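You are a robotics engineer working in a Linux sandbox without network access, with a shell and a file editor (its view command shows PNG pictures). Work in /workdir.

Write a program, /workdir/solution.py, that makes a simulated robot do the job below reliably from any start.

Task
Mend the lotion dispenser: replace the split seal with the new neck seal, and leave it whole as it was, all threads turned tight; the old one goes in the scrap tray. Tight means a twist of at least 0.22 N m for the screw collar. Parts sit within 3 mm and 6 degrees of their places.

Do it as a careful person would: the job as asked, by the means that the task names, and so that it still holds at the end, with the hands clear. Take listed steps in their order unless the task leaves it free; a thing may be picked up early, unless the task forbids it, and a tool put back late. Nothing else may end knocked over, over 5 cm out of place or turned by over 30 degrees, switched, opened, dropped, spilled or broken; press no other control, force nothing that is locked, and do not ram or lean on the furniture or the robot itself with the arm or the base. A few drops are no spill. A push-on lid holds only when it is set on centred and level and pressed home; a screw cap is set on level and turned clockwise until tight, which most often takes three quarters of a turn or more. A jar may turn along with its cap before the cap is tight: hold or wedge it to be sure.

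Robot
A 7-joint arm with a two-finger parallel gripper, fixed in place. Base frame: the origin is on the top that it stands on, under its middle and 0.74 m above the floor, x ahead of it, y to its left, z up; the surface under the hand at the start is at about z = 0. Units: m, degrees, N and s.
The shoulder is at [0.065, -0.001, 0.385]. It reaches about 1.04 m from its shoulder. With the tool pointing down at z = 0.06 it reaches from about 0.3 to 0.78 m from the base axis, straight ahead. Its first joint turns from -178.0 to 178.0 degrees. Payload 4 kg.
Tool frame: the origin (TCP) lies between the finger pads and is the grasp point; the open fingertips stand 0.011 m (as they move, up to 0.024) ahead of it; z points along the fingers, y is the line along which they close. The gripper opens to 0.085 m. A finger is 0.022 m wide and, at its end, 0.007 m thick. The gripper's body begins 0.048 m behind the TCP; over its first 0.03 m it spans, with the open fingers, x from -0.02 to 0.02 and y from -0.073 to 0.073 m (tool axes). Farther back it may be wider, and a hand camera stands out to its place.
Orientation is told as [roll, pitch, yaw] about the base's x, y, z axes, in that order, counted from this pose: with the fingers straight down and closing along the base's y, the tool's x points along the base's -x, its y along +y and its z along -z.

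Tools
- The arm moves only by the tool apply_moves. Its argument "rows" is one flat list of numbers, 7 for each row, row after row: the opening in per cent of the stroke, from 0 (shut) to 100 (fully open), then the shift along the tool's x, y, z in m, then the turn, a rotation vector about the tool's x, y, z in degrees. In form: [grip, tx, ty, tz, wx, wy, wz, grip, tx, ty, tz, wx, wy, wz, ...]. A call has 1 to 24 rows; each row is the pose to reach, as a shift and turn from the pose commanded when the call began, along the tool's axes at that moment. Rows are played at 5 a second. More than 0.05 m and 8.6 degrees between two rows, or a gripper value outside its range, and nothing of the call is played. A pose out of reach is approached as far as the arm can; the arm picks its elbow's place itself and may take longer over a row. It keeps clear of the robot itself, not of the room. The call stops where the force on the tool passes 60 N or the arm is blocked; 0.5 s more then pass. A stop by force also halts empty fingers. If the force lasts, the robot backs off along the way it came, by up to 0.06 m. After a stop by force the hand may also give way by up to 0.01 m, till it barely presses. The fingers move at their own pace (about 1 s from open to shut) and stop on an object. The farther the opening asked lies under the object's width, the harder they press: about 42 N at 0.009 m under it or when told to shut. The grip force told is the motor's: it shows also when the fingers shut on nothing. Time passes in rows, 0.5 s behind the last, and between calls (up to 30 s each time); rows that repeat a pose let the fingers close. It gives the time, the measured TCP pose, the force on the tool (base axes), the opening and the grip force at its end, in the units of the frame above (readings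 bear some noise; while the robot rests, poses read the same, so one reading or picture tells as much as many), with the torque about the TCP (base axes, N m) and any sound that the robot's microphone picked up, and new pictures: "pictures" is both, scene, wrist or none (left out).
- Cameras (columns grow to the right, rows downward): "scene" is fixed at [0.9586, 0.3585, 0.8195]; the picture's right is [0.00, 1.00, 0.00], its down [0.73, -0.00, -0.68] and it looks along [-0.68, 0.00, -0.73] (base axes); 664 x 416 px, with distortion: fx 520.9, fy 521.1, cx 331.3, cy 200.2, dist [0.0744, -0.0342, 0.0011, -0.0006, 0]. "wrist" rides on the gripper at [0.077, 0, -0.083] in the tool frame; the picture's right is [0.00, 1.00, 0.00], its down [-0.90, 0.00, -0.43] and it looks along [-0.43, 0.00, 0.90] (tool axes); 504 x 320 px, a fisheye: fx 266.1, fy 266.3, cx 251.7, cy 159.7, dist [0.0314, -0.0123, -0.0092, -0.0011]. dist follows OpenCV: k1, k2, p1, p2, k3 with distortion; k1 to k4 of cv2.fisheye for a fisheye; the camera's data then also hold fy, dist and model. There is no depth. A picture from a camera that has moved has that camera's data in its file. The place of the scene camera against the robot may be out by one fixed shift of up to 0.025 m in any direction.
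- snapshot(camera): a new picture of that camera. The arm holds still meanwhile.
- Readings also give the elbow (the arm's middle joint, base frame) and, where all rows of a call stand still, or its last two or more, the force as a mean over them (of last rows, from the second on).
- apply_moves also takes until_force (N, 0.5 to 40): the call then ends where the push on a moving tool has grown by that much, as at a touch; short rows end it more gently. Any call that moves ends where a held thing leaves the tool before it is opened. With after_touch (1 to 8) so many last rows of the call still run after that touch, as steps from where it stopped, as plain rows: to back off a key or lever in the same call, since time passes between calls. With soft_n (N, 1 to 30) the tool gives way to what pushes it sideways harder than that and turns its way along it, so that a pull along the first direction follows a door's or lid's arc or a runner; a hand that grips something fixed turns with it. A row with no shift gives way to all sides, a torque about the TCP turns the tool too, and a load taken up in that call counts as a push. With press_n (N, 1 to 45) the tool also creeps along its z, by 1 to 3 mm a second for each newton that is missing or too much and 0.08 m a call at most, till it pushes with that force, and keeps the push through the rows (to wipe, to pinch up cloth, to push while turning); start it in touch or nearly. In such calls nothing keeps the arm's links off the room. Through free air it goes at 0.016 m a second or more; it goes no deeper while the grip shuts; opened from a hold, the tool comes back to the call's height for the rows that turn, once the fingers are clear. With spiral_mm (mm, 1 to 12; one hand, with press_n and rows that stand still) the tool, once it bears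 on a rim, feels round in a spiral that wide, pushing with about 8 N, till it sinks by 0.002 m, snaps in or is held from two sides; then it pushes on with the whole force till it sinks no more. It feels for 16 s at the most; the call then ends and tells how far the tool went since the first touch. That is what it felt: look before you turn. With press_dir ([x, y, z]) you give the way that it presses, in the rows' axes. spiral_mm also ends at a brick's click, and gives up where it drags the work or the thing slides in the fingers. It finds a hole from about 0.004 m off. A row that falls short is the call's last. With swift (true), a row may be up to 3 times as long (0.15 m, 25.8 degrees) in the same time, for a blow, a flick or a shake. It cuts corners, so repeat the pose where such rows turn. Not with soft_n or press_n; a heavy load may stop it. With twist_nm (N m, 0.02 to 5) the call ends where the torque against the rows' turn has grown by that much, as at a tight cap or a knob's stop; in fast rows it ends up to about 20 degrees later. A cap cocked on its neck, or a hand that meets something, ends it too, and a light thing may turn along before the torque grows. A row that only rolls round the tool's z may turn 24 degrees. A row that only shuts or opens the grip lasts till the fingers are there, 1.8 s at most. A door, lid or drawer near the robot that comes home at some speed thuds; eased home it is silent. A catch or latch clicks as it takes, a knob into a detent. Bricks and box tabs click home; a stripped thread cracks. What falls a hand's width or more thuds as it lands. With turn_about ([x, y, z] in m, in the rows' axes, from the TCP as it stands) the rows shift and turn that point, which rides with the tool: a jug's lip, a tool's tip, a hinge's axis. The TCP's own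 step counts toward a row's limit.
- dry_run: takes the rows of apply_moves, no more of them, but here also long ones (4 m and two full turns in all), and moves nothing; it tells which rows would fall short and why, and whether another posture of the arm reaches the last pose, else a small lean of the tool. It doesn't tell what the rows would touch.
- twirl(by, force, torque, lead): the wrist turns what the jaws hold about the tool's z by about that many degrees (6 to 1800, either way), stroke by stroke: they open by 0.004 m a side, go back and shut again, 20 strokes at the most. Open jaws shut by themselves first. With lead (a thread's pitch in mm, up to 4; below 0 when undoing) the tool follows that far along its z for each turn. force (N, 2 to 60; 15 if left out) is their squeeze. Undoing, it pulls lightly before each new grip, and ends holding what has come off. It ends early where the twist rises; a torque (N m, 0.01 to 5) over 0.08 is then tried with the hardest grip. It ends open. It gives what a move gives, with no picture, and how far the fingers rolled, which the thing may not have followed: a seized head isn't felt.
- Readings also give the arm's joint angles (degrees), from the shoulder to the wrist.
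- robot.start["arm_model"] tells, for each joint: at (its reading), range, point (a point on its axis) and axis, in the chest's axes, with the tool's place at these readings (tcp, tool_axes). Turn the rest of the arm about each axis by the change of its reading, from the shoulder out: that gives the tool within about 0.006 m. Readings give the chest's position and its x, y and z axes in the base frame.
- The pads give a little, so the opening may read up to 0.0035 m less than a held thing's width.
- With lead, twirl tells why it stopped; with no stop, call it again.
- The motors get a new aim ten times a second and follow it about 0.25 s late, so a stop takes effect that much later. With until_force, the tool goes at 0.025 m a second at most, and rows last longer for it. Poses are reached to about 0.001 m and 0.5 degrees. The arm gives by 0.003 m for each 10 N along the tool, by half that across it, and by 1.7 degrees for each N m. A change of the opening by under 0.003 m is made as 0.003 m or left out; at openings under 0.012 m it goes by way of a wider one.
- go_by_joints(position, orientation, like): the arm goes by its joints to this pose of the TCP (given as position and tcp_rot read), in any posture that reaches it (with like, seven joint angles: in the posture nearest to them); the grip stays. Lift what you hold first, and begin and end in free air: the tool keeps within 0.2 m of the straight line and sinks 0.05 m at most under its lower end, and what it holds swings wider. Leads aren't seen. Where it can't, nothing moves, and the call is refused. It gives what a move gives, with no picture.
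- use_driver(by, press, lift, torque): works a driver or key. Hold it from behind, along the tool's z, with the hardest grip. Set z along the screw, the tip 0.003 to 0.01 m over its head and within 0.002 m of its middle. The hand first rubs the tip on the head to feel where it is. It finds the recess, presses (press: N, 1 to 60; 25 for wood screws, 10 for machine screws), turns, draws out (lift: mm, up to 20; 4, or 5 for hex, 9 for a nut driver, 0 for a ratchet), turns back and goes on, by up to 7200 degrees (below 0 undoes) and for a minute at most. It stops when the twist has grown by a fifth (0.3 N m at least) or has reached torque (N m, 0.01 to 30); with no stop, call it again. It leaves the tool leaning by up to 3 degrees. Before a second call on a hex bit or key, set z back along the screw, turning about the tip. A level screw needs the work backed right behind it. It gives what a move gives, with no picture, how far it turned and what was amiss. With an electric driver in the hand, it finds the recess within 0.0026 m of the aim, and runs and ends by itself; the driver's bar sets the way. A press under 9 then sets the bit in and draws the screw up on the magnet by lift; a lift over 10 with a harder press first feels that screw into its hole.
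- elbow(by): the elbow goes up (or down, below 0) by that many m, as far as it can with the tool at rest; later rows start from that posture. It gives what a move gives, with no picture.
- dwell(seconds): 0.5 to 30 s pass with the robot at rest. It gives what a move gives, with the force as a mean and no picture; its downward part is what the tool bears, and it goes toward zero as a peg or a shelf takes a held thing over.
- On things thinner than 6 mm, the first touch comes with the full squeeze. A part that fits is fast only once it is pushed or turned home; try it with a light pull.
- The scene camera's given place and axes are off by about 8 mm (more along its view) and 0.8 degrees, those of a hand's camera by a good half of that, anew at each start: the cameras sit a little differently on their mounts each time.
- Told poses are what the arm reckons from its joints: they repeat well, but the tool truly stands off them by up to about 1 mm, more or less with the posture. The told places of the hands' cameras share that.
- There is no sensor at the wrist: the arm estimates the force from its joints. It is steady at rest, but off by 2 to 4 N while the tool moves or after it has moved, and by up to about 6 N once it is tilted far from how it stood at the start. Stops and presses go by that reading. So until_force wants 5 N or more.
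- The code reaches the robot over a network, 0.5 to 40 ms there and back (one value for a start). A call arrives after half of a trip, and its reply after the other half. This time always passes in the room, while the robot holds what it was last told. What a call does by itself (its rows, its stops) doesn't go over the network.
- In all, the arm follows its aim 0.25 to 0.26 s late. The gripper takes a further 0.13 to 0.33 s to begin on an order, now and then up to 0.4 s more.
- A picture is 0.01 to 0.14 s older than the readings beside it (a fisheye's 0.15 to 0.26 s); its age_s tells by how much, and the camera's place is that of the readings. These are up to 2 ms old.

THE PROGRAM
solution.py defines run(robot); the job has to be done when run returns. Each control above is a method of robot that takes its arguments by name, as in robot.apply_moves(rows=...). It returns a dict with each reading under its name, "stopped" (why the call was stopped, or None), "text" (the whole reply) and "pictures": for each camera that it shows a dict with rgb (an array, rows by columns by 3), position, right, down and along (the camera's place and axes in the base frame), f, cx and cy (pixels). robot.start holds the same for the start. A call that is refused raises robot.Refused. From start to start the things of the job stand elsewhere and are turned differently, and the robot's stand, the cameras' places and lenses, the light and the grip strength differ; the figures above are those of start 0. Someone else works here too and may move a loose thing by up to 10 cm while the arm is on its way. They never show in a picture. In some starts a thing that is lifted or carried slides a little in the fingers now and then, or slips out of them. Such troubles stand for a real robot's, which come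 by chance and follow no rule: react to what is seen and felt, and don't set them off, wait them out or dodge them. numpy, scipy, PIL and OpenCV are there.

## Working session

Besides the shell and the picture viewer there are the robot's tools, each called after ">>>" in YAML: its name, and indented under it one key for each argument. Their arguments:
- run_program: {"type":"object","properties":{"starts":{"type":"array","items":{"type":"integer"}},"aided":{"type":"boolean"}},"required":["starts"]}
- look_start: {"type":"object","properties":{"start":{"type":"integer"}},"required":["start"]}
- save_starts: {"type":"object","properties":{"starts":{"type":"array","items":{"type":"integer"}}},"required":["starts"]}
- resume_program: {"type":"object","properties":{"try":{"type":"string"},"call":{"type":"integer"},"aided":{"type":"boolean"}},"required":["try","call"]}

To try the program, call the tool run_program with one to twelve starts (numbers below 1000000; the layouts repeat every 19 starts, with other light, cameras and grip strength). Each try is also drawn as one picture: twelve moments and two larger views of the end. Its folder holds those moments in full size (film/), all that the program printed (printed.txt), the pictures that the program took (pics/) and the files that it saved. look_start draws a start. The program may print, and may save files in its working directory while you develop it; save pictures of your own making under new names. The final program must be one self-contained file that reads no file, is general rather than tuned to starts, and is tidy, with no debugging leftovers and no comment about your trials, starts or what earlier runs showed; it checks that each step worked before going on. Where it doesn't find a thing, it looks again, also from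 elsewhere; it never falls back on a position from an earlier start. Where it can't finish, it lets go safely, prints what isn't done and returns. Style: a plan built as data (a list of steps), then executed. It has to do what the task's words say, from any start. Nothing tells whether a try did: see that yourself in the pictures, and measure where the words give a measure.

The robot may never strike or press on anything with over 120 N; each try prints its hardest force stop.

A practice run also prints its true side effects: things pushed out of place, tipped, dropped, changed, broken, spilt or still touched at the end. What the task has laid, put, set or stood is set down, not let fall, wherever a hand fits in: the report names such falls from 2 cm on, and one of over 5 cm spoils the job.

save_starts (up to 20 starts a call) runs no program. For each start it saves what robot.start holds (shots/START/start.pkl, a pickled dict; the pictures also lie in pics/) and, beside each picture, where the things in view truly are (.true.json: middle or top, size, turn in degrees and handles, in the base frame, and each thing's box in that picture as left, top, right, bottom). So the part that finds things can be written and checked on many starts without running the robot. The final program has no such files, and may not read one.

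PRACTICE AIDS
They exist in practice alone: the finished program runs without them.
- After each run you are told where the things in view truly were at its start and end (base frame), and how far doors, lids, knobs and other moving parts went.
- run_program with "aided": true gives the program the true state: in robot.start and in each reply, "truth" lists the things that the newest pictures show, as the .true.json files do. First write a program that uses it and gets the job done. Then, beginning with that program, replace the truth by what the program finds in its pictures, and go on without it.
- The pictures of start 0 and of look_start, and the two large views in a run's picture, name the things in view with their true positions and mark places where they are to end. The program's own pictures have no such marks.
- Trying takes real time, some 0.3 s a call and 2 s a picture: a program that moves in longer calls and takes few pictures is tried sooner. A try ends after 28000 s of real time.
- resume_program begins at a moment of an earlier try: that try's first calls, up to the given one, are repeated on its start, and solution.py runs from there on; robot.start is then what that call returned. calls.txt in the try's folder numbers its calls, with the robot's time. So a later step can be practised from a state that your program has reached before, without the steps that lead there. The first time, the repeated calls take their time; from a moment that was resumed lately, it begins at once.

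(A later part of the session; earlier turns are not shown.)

>>> run_program:
  starts: [354,355,356,357,358,359,360,361,362,363,364,365]

```text
start 354: the program ran to its end; ended at 575 s after 297 calls; force stops 0; side effects: none; picture: runs/049_start354/film.png
truly, at the start (base frame, m): neck seal middle [0.457, 0.565, 0.008], turned -15.0 degrees; lotion pump middle [0.24, 0.537, 0.12], turned 45.0 degrees; screw collar middle [0.24, 0.537, 0.135], turned 45.0 degrees; pump head middle [0.254, 0.551, 0.189], turned 45.0 degrees; scrap top [0.367, 0.662, 0.004], turned 37.0 degrees; bulk lotion bottle middle [0.24, 0.537, 0.069], turned 45.0 degrees
truly, at the end (base frame, m): lotion pump middle [0.241, 0.538, 0.119], turned 45.0 degrees; screw collar middle [0.241, 0.538, 0.135], turned -174.0 degrees; pump head middle [0.255, 0.551, 0.189], turned 44.0 degrees; split seal middle [0.367, 0.664, 0.012], turned 54.0 degrees; scrap top [0.367, 0.662, 0.004], turned 37.0 degrees; bulk lotion bottle middle [0.241, 0.538, 0.069], turned 45.0 degrees; scrap tray middle [0.367, 0.662, 0.011], turned 37.0 degrees; dispenser leaflet middle [0.224, 0.819, 0.133], turned 53.0 degrees
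  collar: the fingers have not got the collar as they should
The dispenser is mended.

start 355: the program ran to its end; ended at 494 s after 257 calls; force stops 0; side effects: none; picture: runs/049_start355/film.png
truly, at the start (base frame, m): neck seal middle [0.505, -0.105, 0.008], turned 111.0 degrees; lotion pump middle [0.45, 0.01, 0.12], turned 0.0 degrees; screw collar middle [0.45, 0.01, 0.135], turned 0.0 degrees; pump head middle [0.47, 0.01, 0.189], turned 0.0 degrees; scrap top [0.606, 0.025, 0.004], turned 77.0 degrees; bulk lotion bottle middle [0.45, 0.01, 0.069], turned 0.0 degrees
truly, at the end (base frame, m): lotion pump middle [0.45, 0.009, 0.119], turned -11.0 degrees; screw collar middle [0.45, 0.009, 0.135], turned 95.0 degrees; pump head middle [0.47, 0.009, 0.189], turned -1.0 degrees; split seal middle [0.608, 0.026, 0.012], turned -2.0 degrees; scrap top [0.606, 0.025, 0.004], turned 77.0 degrees; bulk lotion bottle middle [0.45, 0.009, 0.069], turned -1.0 degrees; scrap tray middle [0.606, 0.025, 0.011], turned 77.0 degrees; dispenser leaflet middle [0.749, 0.224, 0.133], turned 1.0 degrees
The dispenser is mended.

start 356: the program ran to its end; ended at 585 s after 300 calls; force stops 0; side effects: none; picture: runs/049_start356/film.png
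truly, at the start (base frame, m): neck seal middle [0.574, -0.028, 0.008], turned -119.0 degrees; lotion pump middle [0.45, 0.06, 0.12], turned 0.0 degrees; screw collar middle [0.45, 0.06, 0.135], turned 0.0 degrees; pump head middle [0.47, 0.06, 0.189], turned 0.0 degrees; scrap top [0.683, 0.094, 0.004], turned 163.0 degrees; bulk lotion bottle middle [0.45, 0.06, 0.069], turned 0.0 degrees; dispenser leaflet middle [0.732, 0.336, 0.133], turned 3.0 degrees; scrap tray middle [0.683, 0.094, 0.011], turned 163.0 degrees
truly, at the end (base frame, m): lotion pump middle [0.45, 0.059, 0.119], turned 2.0 degrees; screw collar middle [0.45, 0.059, 0.135], turned 123.0 degrees; pump head middle [0.469, 0.059, 0.189], turned 0.0 degrees; split seal middle [0.685, 0.095, 0.012], turned 30.0 degrees; scrap top [0.683, 0.094, 0.004], turned 163.0 degrees; bulk lotion bottle middle [0.45, 0.059, 0.069], turned -1.0 degrees; scrap tray middle [0.683, 0.094, 0.011], turned 163.0 degrees
  new seal: the fingers have not got the new seal as they should
The dispenser is mended.

start 357: the program ran to its end; ended at 488 s after 260 calls; force stops 0; side effects: none; picture: runs/049_start357/film.png
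truly, at the start (base frame, m): neck seal middle [0.625, -0.01, 0.008], turned -2.0 degrees; lotion pump middle [0.45, 0.01, 0.12], turned 0.0 degrees; screw collar middle [0.45, 0.01, 0.135], turned 0.0 degrees; pump head middle [0.47, 0.01, 0.189], turned 0.0 degrees; scrap top [0.652, -0.134, 0.004], turned 18.0 degrees; bulk lotion bottle middle [0.45, 0.01, 0.069], turned 0.0 degrees
truly, at the end (base frame, m): lotion pump middle [0.45, 0.009, 0.119], turned -2.0 degrees; screw collar middle [0.45, 0.009, 0.135], turned 130.0 degrees; pump head middle [0.47, 0.008, 0.189], turned -1.0 degrees; split seal middle [0.655, -0.136, 0.012], turned -43.0 degrees; scrap top [0.652, -0.134, 0.004], turned 18.0 degrees; bulk lotion bottle middle [0.45, 0.009, 0.069], turned -1.0 degrees; scrap tray middle [0.652, -0.134, 0.011], turned 18.0 degrees
The dispenser is mended.

start 358: the program ran to its end; ended at 500 s after 262 calls; force stops 0; side effects: none; picture: runs/049_start358/film.png
truly, at the start (base frame, m): neck seal middle [0.548, 0.047, 0.008], turned -24.0 degrees; lotion pump middle [0.4, 0.11, 0.12], turned 0.0 degrees; screw collar middle [0.4, 0.11, 0.135], turned 0.0 degrees; pump head middle [0.42, 0.11, 0.189], turned 0.0 degrees; scrap top [0.591, -0.074, 0.004], turned 63.0 degrees; scrap tray middle [0.591, -0.074, 0.011], turned 63.0 degrees
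truly, at the end (base frame, m): lotion pump middle [0.401, 0.109, 0.119], turned 0.0 degrees; screw collar middle [0.4, 0.109, 0.135], turned 130.0 degrees; pump head middle [0.421, 0.109, 0.189], turned 0.0 degrees; split seal middle [0.594, -0.074, 0.012], turned -25.0 degrees; scrap top [0.591, -0.074, 0.004], turned 63.0 degrees; bulk lotion bottle middle [0.4, 0.109, 0.069], turned 1.0 degrees; dispenser leaflet middle [0.599, 0.34, 0.133], turned 7.0 degrees; scrap tray middle [0.591, -0.074, 0.011], turned 63.0 degrees
The dispenser is mended.

start 359: the program ran to its end; ended at 492 s after 264 calls; force stops 0; side effects: none; picture: runs/049_start359/film.png
truly, at the start (base frame, m): neck seal middle [0.36, 0.509, 0.008], turned -130.0 degrees; lotion pump middle [0.311, 0.396, 0.12], turned 45.0 degrees; screw collar middle [0.311, 0.396, 0.135], turned 45.0 degrees; pump head middle [0.325, 0.41, 0.189], turned 45.0 degrees; scrap top [0.498, 0.551, 0.004], turned -41.0 degrees; bulk lotion bottle middle [0.311, 0.396, 0.069], turned 45.0 degrees
truly, at the end (base frame, m): lotion pump middle [0.312, 0.396, 0.119], turned 44.0 degrees; screw collar middle [0.312, 0.396, 0.135], turned 174.0 degrees; pump head middle [0.326, 0.409, 0.189], turned 45.0 degrees; split seal middle [0.499, 0.553, 0.012], turned 40.0 degrees; scrap top [0.498, 0.551, 0.004], turned -41.0 degrees; bulk lotion bottle middle [0.312, 0.396, 0.069], turned 45.0 degrees; scrap tray middle [0.498, 0.551, 0.011], turned -41.0 degrees; dispenser leaflet middle [0.374, 0.752, 0.133], turned 39.0 degrees
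The dispenser is mended.

start 360: the program ran to its end; ended at 1004 s after 529 calls; force stops 0; side effects: none; picture: runs/049_start360/film.png
truly, at the start (base frame, m): neck seal middle [0.689, 0.256, 0.008], turned 52.0 degrees; lotion pump middle [0.55, 0.21, 0.12], turned 0.0 degrees; screw collar middle [0.55, 0.21, 0.135], turned 0.0 degrees; pump head middle [0.57, 0.21, 0.189], turned 0.0 degrees; scrap top [0.759, 0.129, 0.004], turned 56.0 degrees
truly, at the end (base frame, m): lotion pump middle [0.55, 0.211, 0.119], turned -107.0 degrees; screw collar middle [0.551, 0.21, 0.135], turned 74.0 degrees; pump head middle [0.57, 0.211, 0.189], turned -1.0 degrees; split seal middle [0.761, 0.13, 0.012], turned -27.0 degrees; scrap top [0.759, 0.129, 0.004], turned 56.0 degrees; bulk lotion bottle middle [0.551, 0.21, 0.069], turned 1.0 degrees; scrap tray middle [0.759, 0.129, 0.011], turned 56.0 degrees; dispenser leaflet middle [0.864, 0.421, 0.133], turned -5.0 degrees
  collar: the collar is not in the fingers
  pump: it has slipped out of the fingers
  pump: the pump does not go down into its place
The dispenser is mended.

start 361: the program ran to its end; ended at 535 s after 274 calls; force stops 0; side effects: none; picture: runs/049_start361/film.png
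truly, at the start (base frame, m): neck seal middle [0.49, 0.397, 0.008], turned -154.0 degrees; lotion pump middle [0.311, 0.325, 0.12], turned 45.0 degrees; screw collar middle [0.311, 0.325, 0.135], turned 45.0 degrees; pump head middle [0.325, 0.339, 0.189], turned 45.0 degrees; scrap top [0.538, 0.505, 0.004], turned 62.0 degrees; bulk lotion bottle middle [0.311, 0.325, 0.069], turned 45.0 degrees; dispenser leaflet middle [0.289, 0.618, 0.133], turned 39.0 degrees
truly, at the end (base frame, m): lotion pump middle [0.311, 0.324, 0.119], turned 44.0 degrees; screw collar middle [0.311, 0.325, 0.135], turned 139.0 degrees; pump head middle [0.325, 0.338, 0.189], turned 44.0 degrees; split seal middle [0.537, 0.506, 0.012], turned 9.0 degrees; scrap top [0.538, 0.505, 0.004], turned 62.0 degrees; bulk lotion bottle middle [0.311, 0.325, 0.069], turned 44.0 degrees; dispenser leaflet middle [0.289, 0.618, 0.133], turned 39.0 degrees; scrap tray middle [0.538, 0.505, 0.011], turned 62.0 degrees
The dispenser is mended.

start 362: the program ran to its end; ended at 561 s after 311 calls; force stops 0; side effects: none; picture: runs/049_start362/film.png
truly, at the start (base frame, m): neck seal middle [0.588, 0.044, 0.008], turned 134.0 degrees; lotion pump middle [0.5, 0.16, 0.12], turned 0.0 degrees; screw collar middle [0.5, 0.16, 0.135], turned 0.0 degrees; pump head middle [0.52, 0.16, 0.189], turned 0.0 degrees; scrap top [0.749, 0.117, 0.004], turned 9.0 degrees; bulk lotion bottle middle [0.5, 0.16, 0.069], turned 0.0 degrees
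truly, at the end (base frame, m): lotion pump middle [0.5, 0.16, 0.119], turned 3.0 degrees; screw collar middle [0.5, 0.16, 0.135], turned 172.0 degrees; pump head middle [0.52, 0.16, 0.189], turned 1.0 degrees; split seal middle [0.751, 0.117, 0.012], turned -10.0 degrees; scrap top [0.75, 0.117, 0.004], turned 9.0 degrees; bulk lotion bottle middle [0.5, 0.16, 0.069], turned 1.0 degrees; scrap tray middle [0.75, 0.117, 0.011], turned 9.0 degrees; dispenser leaflet middle [0.729, 0.42, 0.133], turned 13.0 degrees
  collar: it has slipped out of the fingers
The dispenser is mended.

start 363: the program ran to its end; ended at 569 s after 305 calls; force stops 0; side effects: none; picture: runs/049_start363/film.png
truly, at the start (base frame, m): neck seal middle [0.523, 0.449, 0.008], turned 7.0 degrees; lotion pump middle [0.382, 0.396, 0.12], turned 45.0 degrees; screw collar middle [0.382, 0.396, 0.135], turned 45.0 degrees; pump head middle [0.396, 0.41, 0.189], turned 45.0 degrees; scrap top [0.534, 0.631, 0.004], turned 34.0 degrees
truly, at the end (base frame, m): lotion pump middle [0.383, 0.395, 0.119], turned 45.0 degrees; screw collar middle [0.382, 0.396, 0.135], turned 172.0 degrees; pump head middle [0.397, 0.409, 0.189], turned 45.0 degrees; split seal middle [0.535, 0.632, 0.012], turned 61.0 degrees; scrap top [0.534, 0.631, 0.004], turned 34.0 degrees; bulk lotion bottle middle [0.382, 0.396, 0.069], turned 45.0 degrees; dispenser leaflet middle [0.305, 0.739, 0.133], turned 41.0 degrees; scrap tray middle [0.534, 0.631, 0.011], turned 34.0 degrees
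  pump: it has slipped out of the fingers
The dispenser is mended.

start 364: the program ran to its end; ended at 571 s after 311 calls; force stops 0; side effects: none; picture: runs/049_start364/film.png
truly, at the start (base frame, m): neck seal middle [0.5, 0.387, 0.008], turned -167.0 degrees; lotion pump middle [0.311, 0.396, 0.12], turned 45.0 degrees; screw collar middle [0.311, 0.396, 0.135], turned 45.0 degrees; pump head middle [0.325, 0.41, 0.189], turned 45.0 degrees; scrap top [0.407, 0.55, 0.004], turned 60.0 degrees; bulk lotion bottle middle [0.311, 0.396, 0.069], turned 45.0 degrees
truly, at the end (base frame, m): lotion pump middle [0.312, 0.396, 0.119], turned 45.0 degrees; screw collar middle [0.312, 0.396, 0.135], turned 174.0 degrees; pump head middle [0.326, 0.41, 0.189], turned 44.0 degrees; split seal middle [0.408, 0.551, 0.012], turned 1.0 degrees; scrap top [0.407, 0.551, 0.004], turned 60.0 degrees; bulk lotion bottle middle [0.312, 0.396, 0.069], turned 45.0 degrees; scrap tray middle [0.407, 0.551, 0.011], turned 60.0 degrees
  head: it has slipped out of the fingers
The dispenser is mended.

start 365: the program ran to its end; ended at 493 s after 263 calls; force stops 0; side effects: none; picture: runs/049_start365/film.png
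truly, at the start (base frame, m): neck seal middle [0.511, -0.112, 0.008], turned 65.0 degrees; lotion pump middle [0.45, 0.11, 0.12], turned 0.0 degrees; screw collar middle [0.45, 0.11, 0.135], turned 0.0 degrees; pump head middle [0.47, 0.11, 0.189], turned 0.0 degrees; scrap top [0.715, 0.195, 0.004], turned 30.0 degrees; bulk lotion bottle middle [0.45, 0.11, 0.069], turned 0.0 degrees
truly, at the end (base frame, m): lotion pump middle [0.45, 0.108, 0.119], turned 0.0 degrees; screw collar middle [0.45, 0.109, 0.135], turned 130.0 degrees; pump head middle [0.47, 0.108, 0.189], turned -1.0 degrees; split seal middle [0.715, 0.197, 0.012], turned 18.0 degrees; scrap top [0.714, 0.195, 0.004], turned 30.0 degrees; bulk lotion bottle middle [0.45, 0.109, 0.069], turned 0.0 degrees; scrap tray middle [0.714, 0.195, 0.011], turned 30.0 degrees
The dispenser is mended.
```

```bash
cd /workdir && cmp solution.py final_v10.py && echo same && wc -l solution.py && python3 -m py_compile solution.py && grep -nE "open\(|pickle|truth|imwrite|\.save\(|np\.load|start ?[0-9]+|trial" solution.py | head; ls runs | tail -14; for s in 354 356 360 362 363 364; do echo "== $s"; cat runs/049_start$s/printed.txt | tail -25; done
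```

```text
same
1951 solution.py
048_start352
048_start353
049_start354
049_start355
049_start356
049_start357
049_start358
049_start359
049_start360
049_start361
049_start362
049_start363
049_start364
049_start365
== 354
  collar: the fingers have not got the collar as they should
The dispenser is mended.
== 356
  new seal: the fingers have not got the new seal as they should
The dispenser is mended.
== 360
  collar: the collar is not in the fingers
  pump: it has slipped out of the fingers
  pump: the pump does not go down into its place
The dispenser is mended.
== 362
  collar: it has slipped out of the fingers
The dispenser is mended.
== 363
  pump: it has slipped out of the fingers
The dispenser is mended.
== 364
  head: it has slipped out of the fingers
The dispenser is mended.
```

View /workdir/runs/049_start360/film.png

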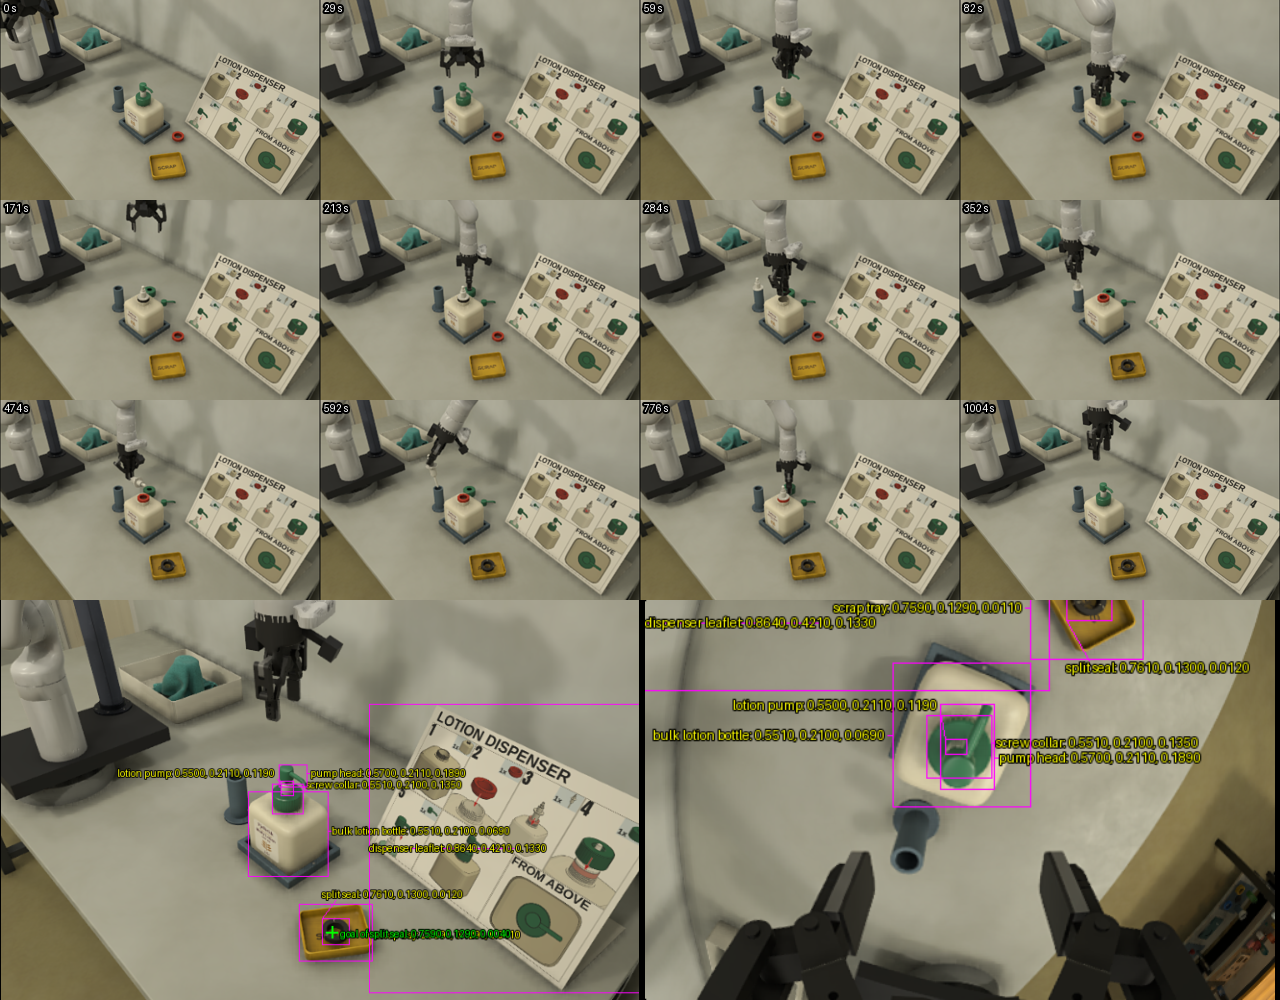

